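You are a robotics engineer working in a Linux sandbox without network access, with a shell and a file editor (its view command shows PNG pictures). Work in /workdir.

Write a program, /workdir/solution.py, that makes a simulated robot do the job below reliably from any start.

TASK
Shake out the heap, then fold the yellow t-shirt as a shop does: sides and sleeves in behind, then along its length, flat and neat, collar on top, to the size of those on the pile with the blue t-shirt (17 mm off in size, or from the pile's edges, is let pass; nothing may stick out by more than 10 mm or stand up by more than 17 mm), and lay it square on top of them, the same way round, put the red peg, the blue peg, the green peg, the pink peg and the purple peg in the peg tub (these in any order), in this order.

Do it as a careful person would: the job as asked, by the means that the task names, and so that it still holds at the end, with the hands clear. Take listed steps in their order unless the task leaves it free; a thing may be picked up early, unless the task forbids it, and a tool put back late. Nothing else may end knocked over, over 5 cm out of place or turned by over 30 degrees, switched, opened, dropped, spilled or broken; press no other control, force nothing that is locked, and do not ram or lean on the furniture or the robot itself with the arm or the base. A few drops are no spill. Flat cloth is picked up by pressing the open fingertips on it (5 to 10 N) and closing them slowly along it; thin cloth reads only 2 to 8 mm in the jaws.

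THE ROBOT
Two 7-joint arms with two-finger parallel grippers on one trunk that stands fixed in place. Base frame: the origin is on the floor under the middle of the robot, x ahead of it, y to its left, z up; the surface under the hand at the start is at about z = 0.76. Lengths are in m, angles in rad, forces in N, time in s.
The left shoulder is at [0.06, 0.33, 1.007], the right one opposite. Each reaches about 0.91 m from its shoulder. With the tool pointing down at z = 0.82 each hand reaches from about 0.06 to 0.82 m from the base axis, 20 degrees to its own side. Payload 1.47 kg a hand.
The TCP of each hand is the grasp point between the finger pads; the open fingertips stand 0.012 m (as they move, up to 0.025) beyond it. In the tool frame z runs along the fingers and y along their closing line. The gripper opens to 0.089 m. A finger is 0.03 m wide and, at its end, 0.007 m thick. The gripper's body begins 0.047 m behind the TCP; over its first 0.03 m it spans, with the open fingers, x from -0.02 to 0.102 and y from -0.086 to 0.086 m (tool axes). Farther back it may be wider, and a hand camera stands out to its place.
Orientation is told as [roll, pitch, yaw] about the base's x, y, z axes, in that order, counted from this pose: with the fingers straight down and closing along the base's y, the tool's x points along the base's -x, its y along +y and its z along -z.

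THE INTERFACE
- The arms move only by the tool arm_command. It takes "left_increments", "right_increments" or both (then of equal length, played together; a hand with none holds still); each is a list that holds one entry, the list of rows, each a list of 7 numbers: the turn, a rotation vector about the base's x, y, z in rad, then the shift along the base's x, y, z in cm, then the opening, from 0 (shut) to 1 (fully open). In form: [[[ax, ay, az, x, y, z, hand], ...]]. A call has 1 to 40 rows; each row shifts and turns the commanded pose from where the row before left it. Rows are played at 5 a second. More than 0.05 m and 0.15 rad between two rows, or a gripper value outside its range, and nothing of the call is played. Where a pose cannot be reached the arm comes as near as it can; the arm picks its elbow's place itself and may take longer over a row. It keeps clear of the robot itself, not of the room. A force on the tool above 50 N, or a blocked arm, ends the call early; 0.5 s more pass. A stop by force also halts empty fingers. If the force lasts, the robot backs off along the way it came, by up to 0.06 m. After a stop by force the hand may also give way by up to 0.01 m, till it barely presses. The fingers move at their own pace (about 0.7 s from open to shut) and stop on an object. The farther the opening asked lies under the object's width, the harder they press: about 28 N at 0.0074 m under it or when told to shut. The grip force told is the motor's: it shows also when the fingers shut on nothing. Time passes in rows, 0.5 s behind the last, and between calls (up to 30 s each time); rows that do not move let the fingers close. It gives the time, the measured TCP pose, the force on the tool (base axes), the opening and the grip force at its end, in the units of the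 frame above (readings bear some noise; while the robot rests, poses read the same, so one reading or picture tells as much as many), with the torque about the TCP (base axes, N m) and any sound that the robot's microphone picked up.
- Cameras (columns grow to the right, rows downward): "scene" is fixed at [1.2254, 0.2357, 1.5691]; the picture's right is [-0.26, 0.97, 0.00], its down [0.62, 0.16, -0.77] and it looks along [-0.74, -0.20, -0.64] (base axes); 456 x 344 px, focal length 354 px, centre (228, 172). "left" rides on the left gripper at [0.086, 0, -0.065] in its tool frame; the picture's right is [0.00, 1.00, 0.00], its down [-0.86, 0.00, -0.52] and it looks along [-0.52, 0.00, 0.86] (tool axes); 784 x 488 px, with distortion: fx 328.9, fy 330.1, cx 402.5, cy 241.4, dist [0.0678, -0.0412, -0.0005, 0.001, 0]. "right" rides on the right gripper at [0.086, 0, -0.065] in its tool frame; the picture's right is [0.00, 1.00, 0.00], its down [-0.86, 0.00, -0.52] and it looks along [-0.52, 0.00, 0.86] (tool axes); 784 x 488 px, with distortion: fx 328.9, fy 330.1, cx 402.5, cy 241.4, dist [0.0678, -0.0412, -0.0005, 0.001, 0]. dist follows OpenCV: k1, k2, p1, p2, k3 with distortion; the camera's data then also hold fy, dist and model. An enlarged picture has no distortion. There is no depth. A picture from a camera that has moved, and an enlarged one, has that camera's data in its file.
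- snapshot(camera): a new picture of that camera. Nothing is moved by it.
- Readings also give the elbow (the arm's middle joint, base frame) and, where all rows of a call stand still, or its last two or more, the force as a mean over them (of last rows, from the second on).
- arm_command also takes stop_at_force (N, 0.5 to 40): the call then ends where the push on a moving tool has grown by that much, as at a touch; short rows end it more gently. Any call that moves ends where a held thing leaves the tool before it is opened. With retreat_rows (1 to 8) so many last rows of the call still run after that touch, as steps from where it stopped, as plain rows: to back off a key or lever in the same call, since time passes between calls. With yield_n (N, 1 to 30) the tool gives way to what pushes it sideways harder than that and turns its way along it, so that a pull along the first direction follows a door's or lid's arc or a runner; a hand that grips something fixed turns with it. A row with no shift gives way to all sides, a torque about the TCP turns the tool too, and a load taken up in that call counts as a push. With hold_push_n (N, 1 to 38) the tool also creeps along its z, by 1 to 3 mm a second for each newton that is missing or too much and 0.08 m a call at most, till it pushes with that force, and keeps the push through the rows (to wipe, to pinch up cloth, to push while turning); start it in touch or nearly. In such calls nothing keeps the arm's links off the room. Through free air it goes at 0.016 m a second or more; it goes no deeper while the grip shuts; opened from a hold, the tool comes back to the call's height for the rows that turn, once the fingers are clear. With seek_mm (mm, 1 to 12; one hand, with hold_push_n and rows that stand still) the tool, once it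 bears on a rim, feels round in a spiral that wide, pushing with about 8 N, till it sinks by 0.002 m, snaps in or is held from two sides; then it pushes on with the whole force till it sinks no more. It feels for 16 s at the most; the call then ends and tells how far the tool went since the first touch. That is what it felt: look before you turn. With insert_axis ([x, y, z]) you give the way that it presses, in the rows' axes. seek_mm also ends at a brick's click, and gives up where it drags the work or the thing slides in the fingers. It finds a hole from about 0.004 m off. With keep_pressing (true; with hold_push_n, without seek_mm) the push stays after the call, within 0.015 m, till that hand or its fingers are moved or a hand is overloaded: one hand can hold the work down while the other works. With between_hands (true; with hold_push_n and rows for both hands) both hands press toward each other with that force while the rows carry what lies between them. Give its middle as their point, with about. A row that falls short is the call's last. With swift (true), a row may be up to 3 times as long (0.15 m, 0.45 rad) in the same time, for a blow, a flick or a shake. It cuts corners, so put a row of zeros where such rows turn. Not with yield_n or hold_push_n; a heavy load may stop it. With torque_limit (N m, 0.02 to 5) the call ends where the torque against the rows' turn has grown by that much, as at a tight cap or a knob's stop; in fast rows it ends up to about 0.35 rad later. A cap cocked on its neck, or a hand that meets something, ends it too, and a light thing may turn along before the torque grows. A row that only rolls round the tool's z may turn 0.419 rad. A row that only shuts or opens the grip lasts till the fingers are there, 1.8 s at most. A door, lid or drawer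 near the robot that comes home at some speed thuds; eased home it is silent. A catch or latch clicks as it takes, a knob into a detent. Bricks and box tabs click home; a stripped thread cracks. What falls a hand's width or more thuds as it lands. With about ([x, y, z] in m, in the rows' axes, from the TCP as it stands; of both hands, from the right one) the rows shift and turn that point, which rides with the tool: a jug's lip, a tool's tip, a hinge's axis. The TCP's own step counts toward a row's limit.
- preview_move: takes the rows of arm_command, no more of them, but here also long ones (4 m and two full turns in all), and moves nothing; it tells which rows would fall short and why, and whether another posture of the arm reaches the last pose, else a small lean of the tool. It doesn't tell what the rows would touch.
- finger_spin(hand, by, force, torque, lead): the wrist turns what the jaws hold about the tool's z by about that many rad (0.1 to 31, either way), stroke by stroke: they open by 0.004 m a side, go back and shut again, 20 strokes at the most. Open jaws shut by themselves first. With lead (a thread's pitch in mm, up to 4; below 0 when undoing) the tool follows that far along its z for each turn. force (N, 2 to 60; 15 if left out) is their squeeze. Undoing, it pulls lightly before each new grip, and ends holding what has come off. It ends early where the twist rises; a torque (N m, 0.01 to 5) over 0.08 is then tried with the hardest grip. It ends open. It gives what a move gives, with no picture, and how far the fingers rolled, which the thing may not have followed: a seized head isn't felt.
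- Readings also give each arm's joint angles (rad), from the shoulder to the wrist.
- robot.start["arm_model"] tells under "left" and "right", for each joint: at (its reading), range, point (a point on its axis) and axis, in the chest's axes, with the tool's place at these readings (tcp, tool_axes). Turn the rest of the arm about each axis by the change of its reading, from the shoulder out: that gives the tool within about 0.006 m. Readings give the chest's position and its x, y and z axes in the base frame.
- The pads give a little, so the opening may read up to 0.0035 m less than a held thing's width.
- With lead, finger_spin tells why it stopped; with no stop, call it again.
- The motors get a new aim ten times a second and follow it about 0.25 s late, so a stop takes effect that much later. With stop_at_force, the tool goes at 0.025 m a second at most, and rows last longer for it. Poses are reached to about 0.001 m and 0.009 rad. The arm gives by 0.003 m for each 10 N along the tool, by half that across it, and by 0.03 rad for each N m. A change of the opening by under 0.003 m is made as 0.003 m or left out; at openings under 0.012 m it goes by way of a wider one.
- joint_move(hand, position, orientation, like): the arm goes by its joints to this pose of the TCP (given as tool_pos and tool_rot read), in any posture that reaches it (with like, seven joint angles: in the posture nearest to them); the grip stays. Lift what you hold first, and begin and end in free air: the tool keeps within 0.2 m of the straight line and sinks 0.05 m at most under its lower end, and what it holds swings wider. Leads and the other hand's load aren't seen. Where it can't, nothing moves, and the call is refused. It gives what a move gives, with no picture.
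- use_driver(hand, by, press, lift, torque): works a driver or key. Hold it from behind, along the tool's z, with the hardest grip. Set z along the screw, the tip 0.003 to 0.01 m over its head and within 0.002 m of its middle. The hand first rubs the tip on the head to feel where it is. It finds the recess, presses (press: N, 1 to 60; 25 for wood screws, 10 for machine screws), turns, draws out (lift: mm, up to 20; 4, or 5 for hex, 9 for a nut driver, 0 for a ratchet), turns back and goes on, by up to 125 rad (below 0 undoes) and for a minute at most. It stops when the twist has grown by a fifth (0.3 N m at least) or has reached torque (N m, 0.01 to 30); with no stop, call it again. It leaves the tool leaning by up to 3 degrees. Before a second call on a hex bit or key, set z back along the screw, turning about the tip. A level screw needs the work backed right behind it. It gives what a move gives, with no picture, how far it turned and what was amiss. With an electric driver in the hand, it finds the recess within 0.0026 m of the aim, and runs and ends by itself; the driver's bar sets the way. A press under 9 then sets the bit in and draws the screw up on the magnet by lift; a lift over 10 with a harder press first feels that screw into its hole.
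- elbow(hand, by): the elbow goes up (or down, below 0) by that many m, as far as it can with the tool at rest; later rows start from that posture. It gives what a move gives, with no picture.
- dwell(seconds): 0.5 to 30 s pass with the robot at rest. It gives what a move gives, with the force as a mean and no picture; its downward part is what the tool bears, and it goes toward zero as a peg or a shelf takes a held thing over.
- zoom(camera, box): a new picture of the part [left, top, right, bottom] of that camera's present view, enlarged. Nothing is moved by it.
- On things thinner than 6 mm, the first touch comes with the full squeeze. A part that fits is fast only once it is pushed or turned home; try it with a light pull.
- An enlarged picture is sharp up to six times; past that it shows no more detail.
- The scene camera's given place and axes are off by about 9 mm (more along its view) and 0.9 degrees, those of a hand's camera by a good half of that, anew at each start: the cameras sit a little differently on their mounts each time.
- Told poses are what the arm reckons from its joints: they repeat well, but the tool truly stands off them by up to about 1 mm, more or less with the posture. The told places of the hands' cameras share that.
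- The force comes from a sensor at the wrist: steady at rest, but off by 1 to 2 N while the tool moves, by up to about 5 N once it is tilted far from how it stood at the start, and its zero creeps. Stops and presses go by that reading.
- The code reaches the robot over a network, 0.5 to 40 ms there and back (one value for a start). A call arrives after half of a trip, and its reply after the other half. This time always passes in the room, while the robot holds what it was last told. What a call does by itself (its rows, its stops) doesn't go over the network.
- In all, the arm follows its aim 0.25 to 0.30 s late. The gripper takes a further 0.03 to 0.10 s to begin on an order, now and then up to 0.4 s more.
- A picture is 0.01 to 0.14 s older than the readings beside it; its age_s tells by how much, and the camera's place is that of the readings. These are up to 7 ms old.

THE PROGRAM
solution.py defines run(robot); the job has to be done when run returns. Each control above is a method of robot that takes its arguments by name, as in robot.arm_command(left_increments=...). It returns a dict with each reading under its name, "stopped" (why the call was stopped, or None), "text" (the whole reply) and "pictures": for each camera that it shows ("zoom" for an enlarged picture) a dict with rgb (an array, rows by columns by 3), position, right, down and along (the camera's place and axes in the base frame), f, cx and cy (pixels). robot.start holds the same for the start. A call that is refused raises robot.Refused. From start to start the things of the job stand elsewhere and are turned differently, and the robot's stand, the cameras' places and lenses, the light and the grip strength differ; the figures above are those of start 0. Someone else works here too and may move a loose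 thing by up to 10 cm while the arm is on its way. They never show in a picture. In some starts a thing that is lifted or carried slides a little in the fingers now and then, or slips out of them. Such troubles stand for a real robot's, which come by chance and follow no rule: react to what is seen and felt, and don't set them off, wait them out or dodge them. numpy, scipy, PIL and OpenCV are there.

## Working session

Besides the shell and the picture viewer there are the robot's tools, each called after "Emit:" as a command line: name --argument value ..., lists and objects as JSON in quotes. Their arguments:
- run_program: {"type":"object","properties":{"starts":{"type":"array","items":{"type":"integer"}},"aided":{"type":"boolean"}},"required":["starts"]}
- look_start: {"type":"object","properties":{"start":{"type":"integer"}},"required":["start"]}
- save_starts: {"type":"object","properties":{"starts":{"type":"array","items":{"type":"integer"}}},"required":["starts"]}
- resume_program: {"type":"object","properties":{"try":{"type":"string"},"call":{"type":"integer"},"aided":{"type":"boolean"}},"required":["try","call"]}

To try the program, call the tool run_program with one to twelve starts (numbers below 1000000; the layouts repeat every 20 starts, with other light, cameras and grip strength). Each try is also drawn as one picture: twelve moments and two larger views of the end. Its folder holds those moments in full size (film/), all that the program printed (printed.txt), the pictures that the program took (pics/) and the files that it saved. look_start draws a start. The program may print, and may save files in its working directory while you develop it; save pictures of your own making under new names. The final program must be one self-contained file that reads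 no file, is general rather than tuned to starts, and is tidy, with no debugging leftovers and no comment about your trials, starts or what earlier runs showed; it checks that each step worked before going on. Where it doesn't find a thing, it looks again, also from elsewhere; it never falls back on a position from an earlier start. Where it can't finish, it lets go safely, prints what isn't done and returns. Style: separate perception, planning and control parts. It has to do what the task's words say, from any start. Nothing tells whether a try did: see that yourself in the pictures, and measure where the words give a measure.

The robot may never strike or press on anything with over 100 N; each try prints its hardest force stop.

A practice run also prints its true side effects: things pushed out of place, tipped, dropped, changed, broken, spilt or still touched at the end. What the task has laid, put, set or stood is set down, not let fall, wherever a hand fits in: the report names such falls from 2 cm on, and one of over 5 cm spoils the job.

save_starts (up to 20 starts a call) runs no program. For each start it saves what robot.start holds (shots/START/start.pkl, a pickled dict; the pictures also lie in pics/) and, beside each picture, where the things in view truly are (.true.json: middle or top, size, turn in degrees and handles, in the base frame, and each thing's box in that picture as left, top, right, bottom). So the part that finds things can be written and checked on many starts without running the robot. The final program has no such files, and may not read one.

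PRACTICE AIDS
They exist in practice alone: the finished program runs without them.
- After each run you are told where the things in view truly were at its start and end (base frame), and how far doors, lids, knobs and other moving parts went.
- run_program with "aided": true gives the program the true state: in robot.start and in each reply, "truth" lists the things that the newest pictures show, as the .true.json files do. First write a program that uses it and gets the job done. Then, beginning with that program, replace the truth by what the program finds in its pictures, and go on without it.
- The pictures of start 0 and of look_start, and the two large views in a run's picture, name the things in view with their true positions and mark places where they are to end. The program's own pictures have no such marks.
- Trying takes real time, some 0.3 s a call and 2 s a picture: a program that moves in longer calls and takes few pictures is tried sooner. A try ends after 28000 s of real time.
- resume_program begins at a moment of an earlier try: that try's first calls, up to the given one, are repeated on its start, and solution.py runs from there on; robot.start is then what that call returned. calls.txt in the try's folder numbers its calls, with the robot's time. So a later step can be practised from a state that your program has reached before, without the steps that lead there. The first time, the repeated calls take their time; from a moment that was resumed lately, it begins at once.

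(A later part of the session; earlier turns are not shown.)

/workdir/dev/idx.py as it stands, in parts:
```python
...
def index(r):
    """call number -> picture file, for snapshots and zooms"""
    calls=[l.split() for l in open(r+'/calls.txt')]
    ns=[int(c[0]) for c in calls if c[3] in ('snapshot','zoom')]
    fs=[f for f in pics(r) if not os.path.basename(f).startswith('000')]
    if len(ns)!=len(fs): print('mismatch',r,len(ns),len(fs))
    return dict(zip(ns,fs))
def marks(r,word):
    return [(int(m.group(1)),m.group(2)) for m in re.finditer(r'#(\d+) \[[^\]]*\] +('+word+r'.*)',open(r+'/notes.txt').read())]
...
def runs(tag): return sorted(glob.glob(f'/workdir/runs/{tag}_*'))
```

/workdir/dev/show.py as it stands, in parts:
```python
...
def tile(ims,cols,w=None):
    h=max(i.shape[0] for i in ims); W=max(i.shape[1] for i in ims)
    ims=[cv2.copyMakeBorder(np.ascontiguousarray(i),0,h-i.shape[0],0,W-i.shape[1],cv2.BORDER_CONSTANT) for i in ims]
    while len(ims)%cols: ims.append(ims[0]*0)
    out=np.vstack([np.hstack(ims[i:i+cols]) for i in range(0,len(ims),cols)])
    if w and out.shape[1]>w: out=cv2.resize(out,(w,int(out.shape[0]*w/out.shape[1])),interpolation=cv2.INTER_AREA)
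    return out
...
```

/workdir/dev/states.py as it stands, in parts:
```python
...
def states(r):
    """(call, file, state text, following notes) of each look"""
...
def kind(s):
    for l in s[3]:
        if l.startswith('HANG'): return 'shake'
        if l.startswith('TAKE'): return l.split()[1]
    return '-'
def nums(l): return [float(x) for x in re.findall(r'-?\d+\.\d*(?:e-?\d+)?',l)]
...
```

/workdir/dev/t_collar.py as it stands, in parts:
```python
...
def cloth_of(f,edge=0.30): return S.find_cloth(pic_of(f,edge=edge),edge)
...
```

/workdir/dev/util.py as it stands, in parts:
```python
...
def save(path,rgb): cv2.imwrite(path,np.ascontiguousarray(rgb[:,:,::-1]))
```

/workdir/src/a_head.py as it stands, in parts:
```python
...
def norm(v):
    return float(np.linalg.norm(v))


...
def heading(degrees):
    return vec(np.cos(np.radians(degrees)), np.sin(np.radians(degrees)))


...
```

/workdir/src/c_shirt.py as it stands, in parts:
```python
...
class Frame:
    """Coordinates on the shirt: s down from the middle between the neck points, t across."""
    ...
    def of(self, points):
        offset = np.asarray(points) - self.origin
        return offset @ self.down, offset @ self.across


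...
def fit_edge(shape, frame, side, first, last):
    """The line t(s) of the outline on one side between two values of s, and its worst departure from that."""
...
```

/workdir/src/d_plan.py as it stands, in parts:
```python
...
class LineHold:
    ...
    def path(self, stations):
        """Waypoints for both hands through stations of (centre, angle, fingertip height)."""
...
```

View /tmp/a.png

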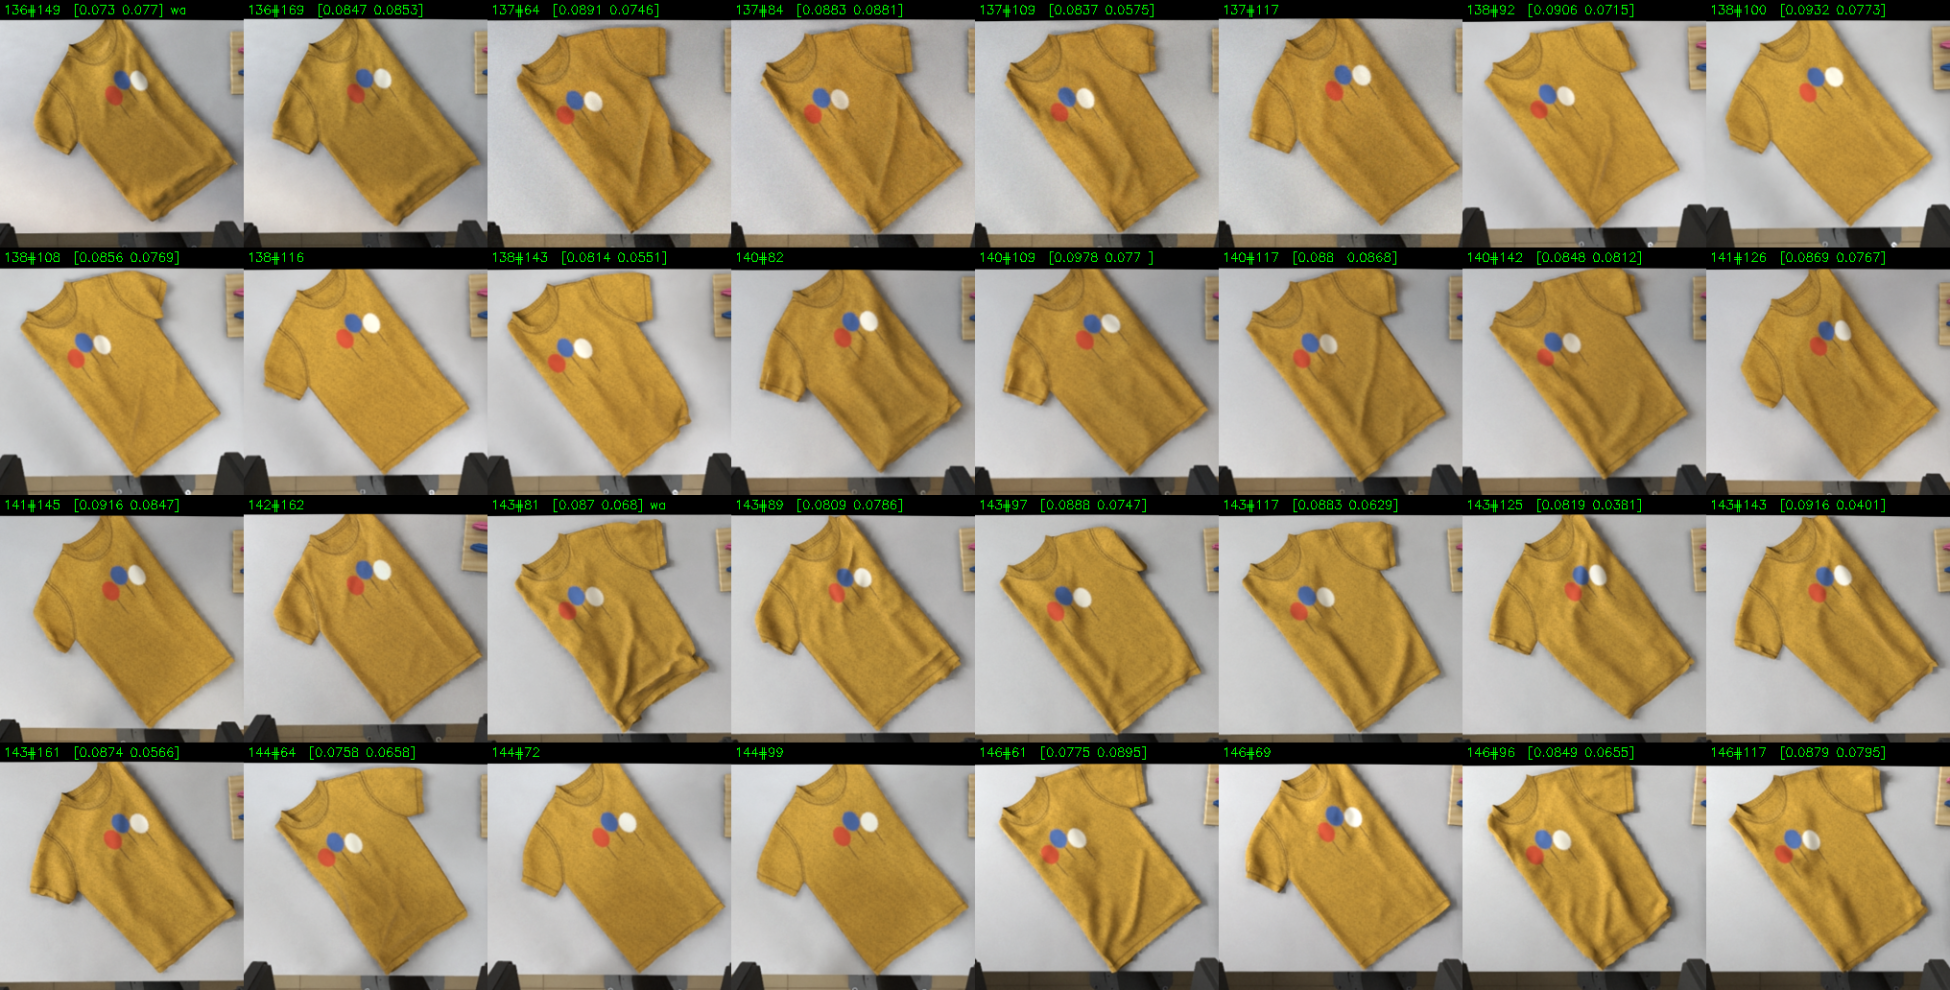

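```bash
cd /workdir; cat > dev/tru.py <<'E'
import json,functools,numpy as np
@functools.lru_cache(None)
def truths(r): return [json.loads(l) for l in open(r+'/truth.jsonl')]
def thing(r,n,name='yellow'):
    for t in truths(r):
        if t['n']==n:
            for x in t['truth']:
                if name in x['name']: return x
E
cat > /tmp/t.py <<'E'
import sys; sys.path.insert(0,'/workdir')
from dev.states import *
from dev.tru import *
for r in runs('018'):
    st=states(r)
    for a,b in zip(st,st[1:]):
        if kind(a)=='first':
            t0=thing(r,a[0]); t1=thing(r,b[0]); tk=[l for l in a[3] if l.startswith('TAKE')][0]; v=nums(tk); L=np.array(v[:2]); R=np.array(v[2:4])
            oc=np.array(t0['own_corners'])[:,:2]; i=np.argmin(np.linalg.norm(oc[:2]-R,axis=1)); j=2+np.argmin(np.linalg.norm(oc[2:]-L,axis=1))
            f=S.Frame(L,R-L); sg=np.sign(f.of(oc[j])[1])
            pre=(np.linalg.norm(oc[i]-R), f.of(oc[j])[1]*sg, -f.of(np.array(t0['neck'][:2]))[1]*sg)
            c=cloth_of(b[1]); o1=np.array(t1['own_corners'])[:,:2]; neck=np.array(t1['neck'][:2])
            fr=S.Frame(neck,-S.heading(37)); side=int(np.sign(fr.of(o1[i])[1]-fr.of(o1[1-i])[1]))
            line,w=S.fit_edge(c,fr,side,0.08,0.39); d=lambda p:(np.polyval(line,fr.of(p)[0])-fr.of(p)[1])*side
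            print(r[-3:],b[0],'fw',side,'pre hem %.0f sleeve %.0f neck %.0f'%tuple(np.array(pre)*1e3),'| flap %.0f free %.0f sum %.0f'%(d(o1[i])*1e3,d(o1[1-i])*1e3,(d(o1[i])+d(o1[1-i]))*1e3),'| sleeve %.0f %.0f neck %.0f'%(d(o1[j])*1e3,d(o1[5-j])*1e3,d(neck)*1e3),'| s hem %.0f %.0f'%(fr.of(o1[i])[0]*1e3,fr.of(o1[1-i])[0]*1e3),'span %.0f gaps %.1f %.1f'%(v[4]*1e3,v[5]*1e3,v[6]*1e3))
E
python3 /tmp/t.py
cat > /tmp/t2.py <<'E'
import sys; sys.path.insert(0,'/workdir')
from dev.states import *
from dev.tru import *
ims=[]
for st in (140,146):
    r=f'/workdir/runs/018_start{st}'; n0=marks(r,'PILE')[0][0]; n1=marks(r,'MISFIT')[0][0]; ix=index(r)
    print(marks(r,'PILE'))
    for n in sorted(ix):
        if n0-4<=n<=n1:
            y=thing(r,n); b=thing(r,n,'blue t')
            print(n,os.path.basename(ix[n]),b and b['centre'],y and (y['corners'],y['own_corners'],y['neck'],y['top_z']))
            if n>n0 and n!=n1-2 and n!=n1-4: ims.append(raw(ix[n],480)[:330])
save('/tmp/a.png',tile(ims,4,1950))
E
rm -f /tmp/a.png; python3 /tmp/t2.py
```

```text
136 149 fw 1 pre hem 70 sleeve 34 neck -65 | flap 34 free 204 sum 238 | sleeve 280 77 neck 63 | s hem 409 407 span 355 gaps 4.3 6.0
136 169 fw 1 pre hem 60 sleeve 59 neck -72 | flap 43 free 227 sum 269 | sleeve 313 112 neck 77 | s hem 410 418 span 366 gaps 4.1 6.0
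137 64 fw -1 pre hem 60 sleeve 18 neck -71 | flap 39 free 213 sum 252 | sleeve 326 120 neck 97 | s hem 418 410 span 360 gaps 4.1 4.1
137 84 fw -1 pre hem 75 sleeve 86 neck -69 | flap 50 free 231 sum 281 | sleeve 320 123 neck 91 | s hem 426 418 span 366 gaps 4.1 4.1
137 109 fw -1 pre hem 71 sleeve 19 neck -70 | flap 41 free 208 sum 249 | sleeve 320 129 neck 91 | s hem 427 426 span 364 gaps 4.1 3.6
137 117 fw 1 pre hem 84 sleeve 24 neck -70 | flap 70 free 189 sum 259 | sleeve 334 143 neck 101 | s hem 421 420 span 365 gaps 4.1 4.1
138 92 fw -1 pre hem 89 sleeve 91 neck -76 | flap 52 free 219 sum 271 | sleeve 295 113 neck 89 | s hem 419 427 span 361 gaps 5.3 5.6
138 100 fw -1 pre hem 89 sleeve 47 neck -78 | flap -32 free 150 sum 118 | sleeve -12 184 neck 240 | s hem 426 421 span 358 gaps 4.4 4.8
138 108 fw -1 pre hem 91 sleeve 39 neck -73 | flap 58 free 225 sum 282 | sleeve 306 98 neck 83 | s hem 423 426 span 366 gaps 4.8 4.8
138 116 fw 1 pre hem 86 sleeve 57 neck -77 | flap 53 free 248 sum 301 | sleeve 326 136 neck 94 | s hem 418 427 span 368 gaps 4.8 5.3
138 143 fw -1 pre hem 65 sleeve 14 neck -68 | flap 53 free 183 sum 236 | sleeve 315 143 neck 84 | s hem 427 421 span 370 gaps 5.3 5.3
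140 82 fw 1 pre hem 67 sleeve 73 neck -82 | flap 44 free 239 sum 283 | sleeve 323 134 neck 95 | s hem 419 426 span 356 gaps 5.1 5.1
140 109 fw 1 pre hem 76 sleeve 163 neck 82 | flap 54 free 226 sum 280 | sleeve 131 321 neck 96 | s hem 419 433 span 372 gaps 4.5 4.8
140 117 fw -1 pre hem 86 sleeve 31 neck -70 | flap 54 free 244 sum 299 | sleeve 329 120 neck 90 | s hem 428 427 span 372 gaps 4.8 4.5
140 142 fw -1 pre hem 92 sleeve 25 neck -67 | flap 54 free 232 sum 286 | sleeve 312 117 neck 87 | s hem 426 421 span 376 gaps 4.8 4.8
141 126 fw 1 pre hem 72 sleeve 81 neck -75 | flap 49 free 214 sum 263 | sleeve 266 114 neck 82 | s hem 417 427 span 350 gaps 4.4 4.4
141 145 fw 1 pre hem 88 sleeve 73 neck -77 | flap 55 free 237 sum 292 | sleeve 269 131 neck 88 | s hem 423 430 span 371 gaps 4.1 4.8
142 162 fw 1 pre hem 88 sleeve 76 neck -73 | flap 50 free 261 sum 310 | sleeve 317 144 neck 99 | s hem 426 423 span 372 gaps 4.4 4.4
143 81 fw -1 pre hem 94 sleeve 118 neck 77 | flap 52 free 236 sum 288 | sleeve 135 338 neck 98 | s hem 419 413 span 343 gaps 4.8 4.4
143 89 fw 1 pre hem 91 sleeve 33 neck -76 | flap 58 free 237 sum 295 | sleeve 298 103 neck 74 | s hem 408 426 span 350 gaps 4.8 4.4
143 97 fw 1 pre hem 92 sleeve 49 neck -79 | flap -0 free 167 sum 167 | sleeve 16 160 neck 189 | s hem 426 422 span 359 gaps 4.8 5.2
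143 117 fw -1 pre hem 92 sleeve 56 neck -77 | flap 75 free 217 sum 293 | sleeve 330 137 neck 102 | s hem 422 421 span 364 gaps 4.8 4.8
143 125 fw -1 pre hem 75 sleeve 32 neck -74 | flap 28 free 133 sum 160 | sleeve -4 193 neck 276 | s hem 412 413 span 358 gaps 4.4 4.4
143 143 fw 1 pre hem 74 sleeve 66 neck -79 | flap 49 free 174 sum 223 | sleeve 321 132 neck 93 | s hem 415 423 span 366 gaps 4.4 4.8
143 161 fw 1 pre hem 71 sleeve 131 neck -76 | flap 37 free 204 sum 241 | sleeve 319 132 neck 87 | s hem 417 429 span 365 gaps 4.8 4.8
144 64 fw -1 pre hem 80 sleeve 7 neck -70 | flap 54 free 213 sum 267 | sleeve 316 121 neck 74 | s hem 422 421 span 359 gaps 3.5 3.5
144 72 fw 1 pre hem 83 sleeve 26 neck -76 | flap 67 free 234 sum 301 | sleeve 321 105 neck 90 | s hem 424 425 span 363 gaps 4.3 4.1
144 99 fw 1 pre hem 85 sleeve 163 neck 79 | flap 56 free 252 sum 309 | sleeve 134 332 neck 95 | s hem 422 422 span 368 gaps 4.1 4.9
146 61 fw -1 pre hem 83 sleeve 16 neck -69 | flap 48 free 244 sum 293 | sleeve 320 137 neck 76 | s hem 433 419 span 366 gaps 4.4 4.0
146 69 fw 1 pre hem 88 sleeve 15 neck -73 | flap 59 free 244 sum 303 | sleeve 323 125 neck 90 | s hem 422 424 span 371 gaps 4.8 4.4
146 96 fw -1 pre hem 72 sleeve 14 neck -69 | flap 54 free 205 sum 259 | sleeve 328 145 neck 95 | s hem 425 404 span 364 gaps 4.0 4.4
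146 117 fw -1 pre hem 73 sleeve 60 neck -67 | flap 67 free 232 sum 299 | sleeve 325 140 neck 92 | s hem 426 418 span 369 gaps 4.8 4.8
[(153, "PILE [ 0.4526 -0.2251] 1.9209 0.2263 0.1883 0.8031 {'inset': 0.045, 'lays': 1, 'pitch': 0, 'time': 430, 'again': 250}")]
149 185_left.png [0.455, -0.226, 0.791] ([[0.308, 0.14, 0.772], [0.419, -0.004, 0.774], [0.742, 0.242, 0.774], [0.637, 0.389, 0.775]], [[0.337, 0.101, 0.762], [0.397, 0.045, 0.77], [0.611, 0.304, 0.765], [0.631, 0.234, 0.768]], [0.697, 0.326, 0.762], 0.789)
151 187_right.png [0.455, -0.226, 0.791] ([[0.308, 0.14, 0.772], [0.419, -0.004, 0.774], [0.742, 0.242, 0.774], [0.637, 0.389, 0.775]], [[0.337, 0.101, 0.762], [0.397, 0.045, 0.77], [0.611, 0.304, 0.765], [0.631, 0.234, 0.768]], [0.697, 0.326, 0.762], 0.789)
153 189_right.png [0.455, -0.226, 0.791] ([[0.308, 0.14, 0.772], [0.419, -0.004, 0.774], [0.742, 0.242, 0.774], [0.637, 0.389, 0.775]], [[0.337, 0.101, 0.762], [0.397, 0.045, 0.77], [0.611, 0.304, 0.765], [0.631, 0.234, 0.768]], [0.697, 0.326, 0.762], 0.789)
157 194_zoom.png None None
158 195_left.png [0.455, -0.226, 0.791] ([[0.568, -0.286, 0.858], [0.662, -0.302, 0.88], [0.659, -0.15, 0.891], [0.58, -0.145, 0.901]], [[0.604, -0.182, 0.853], [0.611, -0.268, 0.855], [0.625, -0.197, 0.914], [0.585, -0.232, 0.931]], [0.641, -0.22, 0.855], 1.077)
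159 196_right.png [0.455, -0.226, 0.791] ([[0.568, -0.286, 0.859], [0.662, -0.302, 0.88], [0.659, -0.151, 0.891], [0.58, -0.145, 0.901]], [[0.605, -0.182, 0.853], [0.61, -0.268, 0.854], [0.625, -0.197, 0.914], [0.585, -0.232, 0.931]], [0.641, -0.219, 0.855], 1.077)
161 198_zoom.png None None
162 199_left.png [0.45, -0.226, 0.791] ([[0.352, -0.308, 0.827], [0.531, -0.337, 0.822], [0.542, -0.139, 0.829], [0.35, -0.145, 0.82]], [[0.538, -0.174, 0.807], [0.525, -0.303, 0.807], [0.499, -0.208, 0.828], [0.454, -0.239, 0.822]], [0.548, -0.231, 0.803], 0.844)
163 200_right.png [0.45, -0.226, 0.791] ([[0.352, -0.308, 0.827], [0.531, -0.337, 0.822], [0.542, -0.139, 0.829], [0.35, -0.145, 0.82]], [[0.538, -0.174, 0.807], [0.525, -0.303, 0.807], [0.499, -0.208, 0.828], [0.454, -0.239, 0.822]], [0.548, -0.231, 0.803], 0.844)
167 205_right.png [0.45, -0.226, 0.791] ([[0.343, -0.31, 0.817], [0.532, -0.337, 0.82], [0.543, -0.138, 0.826], [0.345, -0.141, 0.824]], [[0.539, -0.174, 0.806], [0.525, -0.302, 0.806], [0.5, -0.208, 0.826], [0.455, -0.239, 0.822]], [0.548, -0.231, 0.803], 0.845)
169 207_right.png [0.45, -0.226, 0.791] ([[0.343, -0.31, 0.817], [0.532, -0.337, 0.82], [0.543, -0.138, 0.826], [0.345, -0.141, 0.824]], [[0.539, -0.174, 0.806], [0.525, -0.302, 0.806], [0.5, -0.208, 0.826], [0.455, -0.239, 0.822]], [0.548, -0.231, 0.803], 0.845)
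171 209_right.png [0.45, -0.226, 0.791] ([[0.343, -0.31, 0.817], [0.532, -0.337, 0.82], [0.543, -0.138, 0.826], [0.345, -0.141, 0.824]], [[0.539, -0.174, 0.806], [0.525, -0.302, 0.806], [0.5, -0.208, 0.826], [0.455, -0.239, 0.822]], [0.548, -0.231, 0.803], 0.845)
[(128, "PILE [ 0.447  -0.1934] 0.2737 0.2244 0.1869 0.801 {'inset': 0.035, 'lays': 2, 'pitch': 0, 'time': 430, 'again': 250}")]
124 156_left.png [0.45, -0.193, 0.791] ([[0.302, 0.148, 0.762], [0.405, 0.003, 0.766], [0.732, 0.256, 0.778], [0.636, 0.396, 0.773]], [[0.344, 0.094, 0.762], [0.382, 0.047, 0.762], [0.608, 0.301, 0.765], [0.654, 0.235, 0.761]], [0.695, 0.33, 0.762], 0.787)
126 158_right.png [0.45, -0.193, 0.791] ([[0.302, 0.148, 0.762], [0.405, 0.003, 0.766], [0.732, 0.256, 0.778], [0.636, 0.396, 0.773]], [[0.344, 0.094, 0.762], [0.382, 0.047, 0.762], [0.608, 0.301, 0.765], [0.654, 0.235, 0.761]], [0.695, 0.33, 0.762], 0.787)
128 160_right.png [0.45, -0.193, 0.791] ([[0.302, 0.148, 0.762], [0.405, 0.003, 0.766], [0.732, 0.256, 0.778], [0.636, 0.396, 0.773]], [[0.344, 0.094, 0.762], [0.382, 0.047, 0.762], [0.608, 0.301, 0.765], [0.654, 0.235, 0.761]], [0.695, 0.33, 0.762], 0.787)
132 165_zoom.png None None
133 166_left.png [0.45, -0.193, 0.791] ([[0.579, -0.11, 0.871], [0.563, -0.267, 0.902], [0.662, -0.259, 0.886], [0.65, -0.101, 0.877]], [[0.584, -0.173, 0.863], [0.595, -0.245, 0.859], [0.603, -0.195, 0.911], [0.587, -0.193, 0.905]], [0.624, -0.186, 0.852], 1.074)
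134 167_right.png [0.45, -0.193, 0.791] ([[0.579, -0.11, 0.871], [0.565, -0.268, 0.913], [0.662, -0.259, 0.886], [0.65, -0.101, 0.877]], [[0.584, -0.173, 0.863], [0.595, -0.245, 0.859], [0.603, -0.195, 0.911], [0.586, -0.192, 0.905]], [0.624, -0.186, 0.852], 1.074)
136 169_zoom.png None None
137 170_left.png [0.448, -0.193, 0.791] ([[0.35, -0.105, 0.806], [0.35, -0.284, 0.819], [0.514, -0.299, 0.83], [0.531, -0.091, 0.801]], [[0.523, -0.174, 0.815], [0.512, -0.286, 0.819], [0.502, -0.233, 0.817], [0.486, -0.199, 0.813]], [0.55, -0.187, 0.803], 0.844)
138 171_right.png [0.448, -0.193, 0.791] ([[0.349, -0.105, 0.807], [0.35, -0.284, 0.819], [0.514, -0.299, 0.83], [0.531, -0.091, 0.801]], [[0.523, -0.174, 0.815], [0.512, -0.286, 0.819], [0.502, -0.233, 0.817], [0.486, -0.199, 0.813]], [0.55, -0.187, 0.803], 0.844)
140 173_zoom.png None None
141 174_left.png [0.448, -0.193, 0.791] ([[0.59, -0.104, 0.999], [0.585, -0.276, 0.918], [0.66, -0.283, 0.898], [0.648, -0.089, 0.885]], [[0.598, -0.178, 0.868], [0.623, -0.261, 0.867], [0.623, -0.215, 0.91], [0.604, -0.199, 0.915]], [0.627, -0.189, 0.856], 1.079)
142 175_right.png [0.448, -0.193, 0.791] ([[0.59, -0.104, 0.999], [0.584, -0.276, 0.918], [0.659, -0.283, 0.898], [0.647, -0.089, 0.885]], [[0.597, -0.178, 0.868], [0.621, -0.261, 0.867], [0.622, -0.215, 0.909], [0.603, -0.199, 0.915]], [0.626, -0.189, 0.856], 1.079)
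144 178_zoom.png None None
145 179_left.png [0.446, -0.193, 0.791] ([[0.35, -0.106, 0.807], [0.349, -0.283, 0.818], [0.517, -0.302, 0.8], [0.533, -0.091, 0.805]], [[0.525, -0.18, 0.808], [0.522, -0.282, 0.808], [0.499, -0.231, 0.818], [0.488, -0.202, 0.82]], [0.549, -0.188, 0.803], 0.842)
146 180_right.png [0.446, -0.193, 0.791] ([[0.35, -0.106, 0.807], [0.349, -0.283, 0.818], [0.517, -0.302, 0.8], [0.533, -0.091, 0.805]], [[0.525, -0.18, 0.808], [0.522, -0.282, 0.808], [0.499, -0.231, 0.818], [0.488, -0.202, 0.82]], [0.549, -0.188, 0.803], 0.842)
150 184_right.png [0.446, -0.193, 0.791] ([[0.341, -0.104, 0.819], [0.34, -0.285, 0.817], [0.52, -0.299, 0.821], [0.534, -0.091, 0.804]], [[0.525, -0.18, 0.808], [0.523, -0.283, 0.807], [0.5, -0.231, 0.818], [0.489, -0.202, 0.819]], [0.55, -0.188, 0.803], 0.842)
152 186_right.png [0.446, -0.193, 0.791] ([[0.341, -0.104, 0.819], [0.34, -0.285, 0.817], [0.52, -0.299, 0.821], [0.534, -0.091, 0.804]], [[0.525, -0.18, 0.808], [0.523, -0.283, 0.807], [0.5, -0.231, 0.818], [0.489, -0.202, 0.819]], [0.55, -0.188, 0.803], 0.842)
154 188_right.png [0.446, -0.193, 0.791] ([[0.341, -0.104, 0.819], [0.34, -0.285, 0.817], [0.52, -0.299, 0.821], [0.534, -0.091, 0.804]], [[0.525, -0.18, 0.808], [0.523, -0.283, 0.807], [0.5, -0.231, 0.818], [0.489, -0.202, 0.819]], [0.55, -0.188, 0.803], 0.842)
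```

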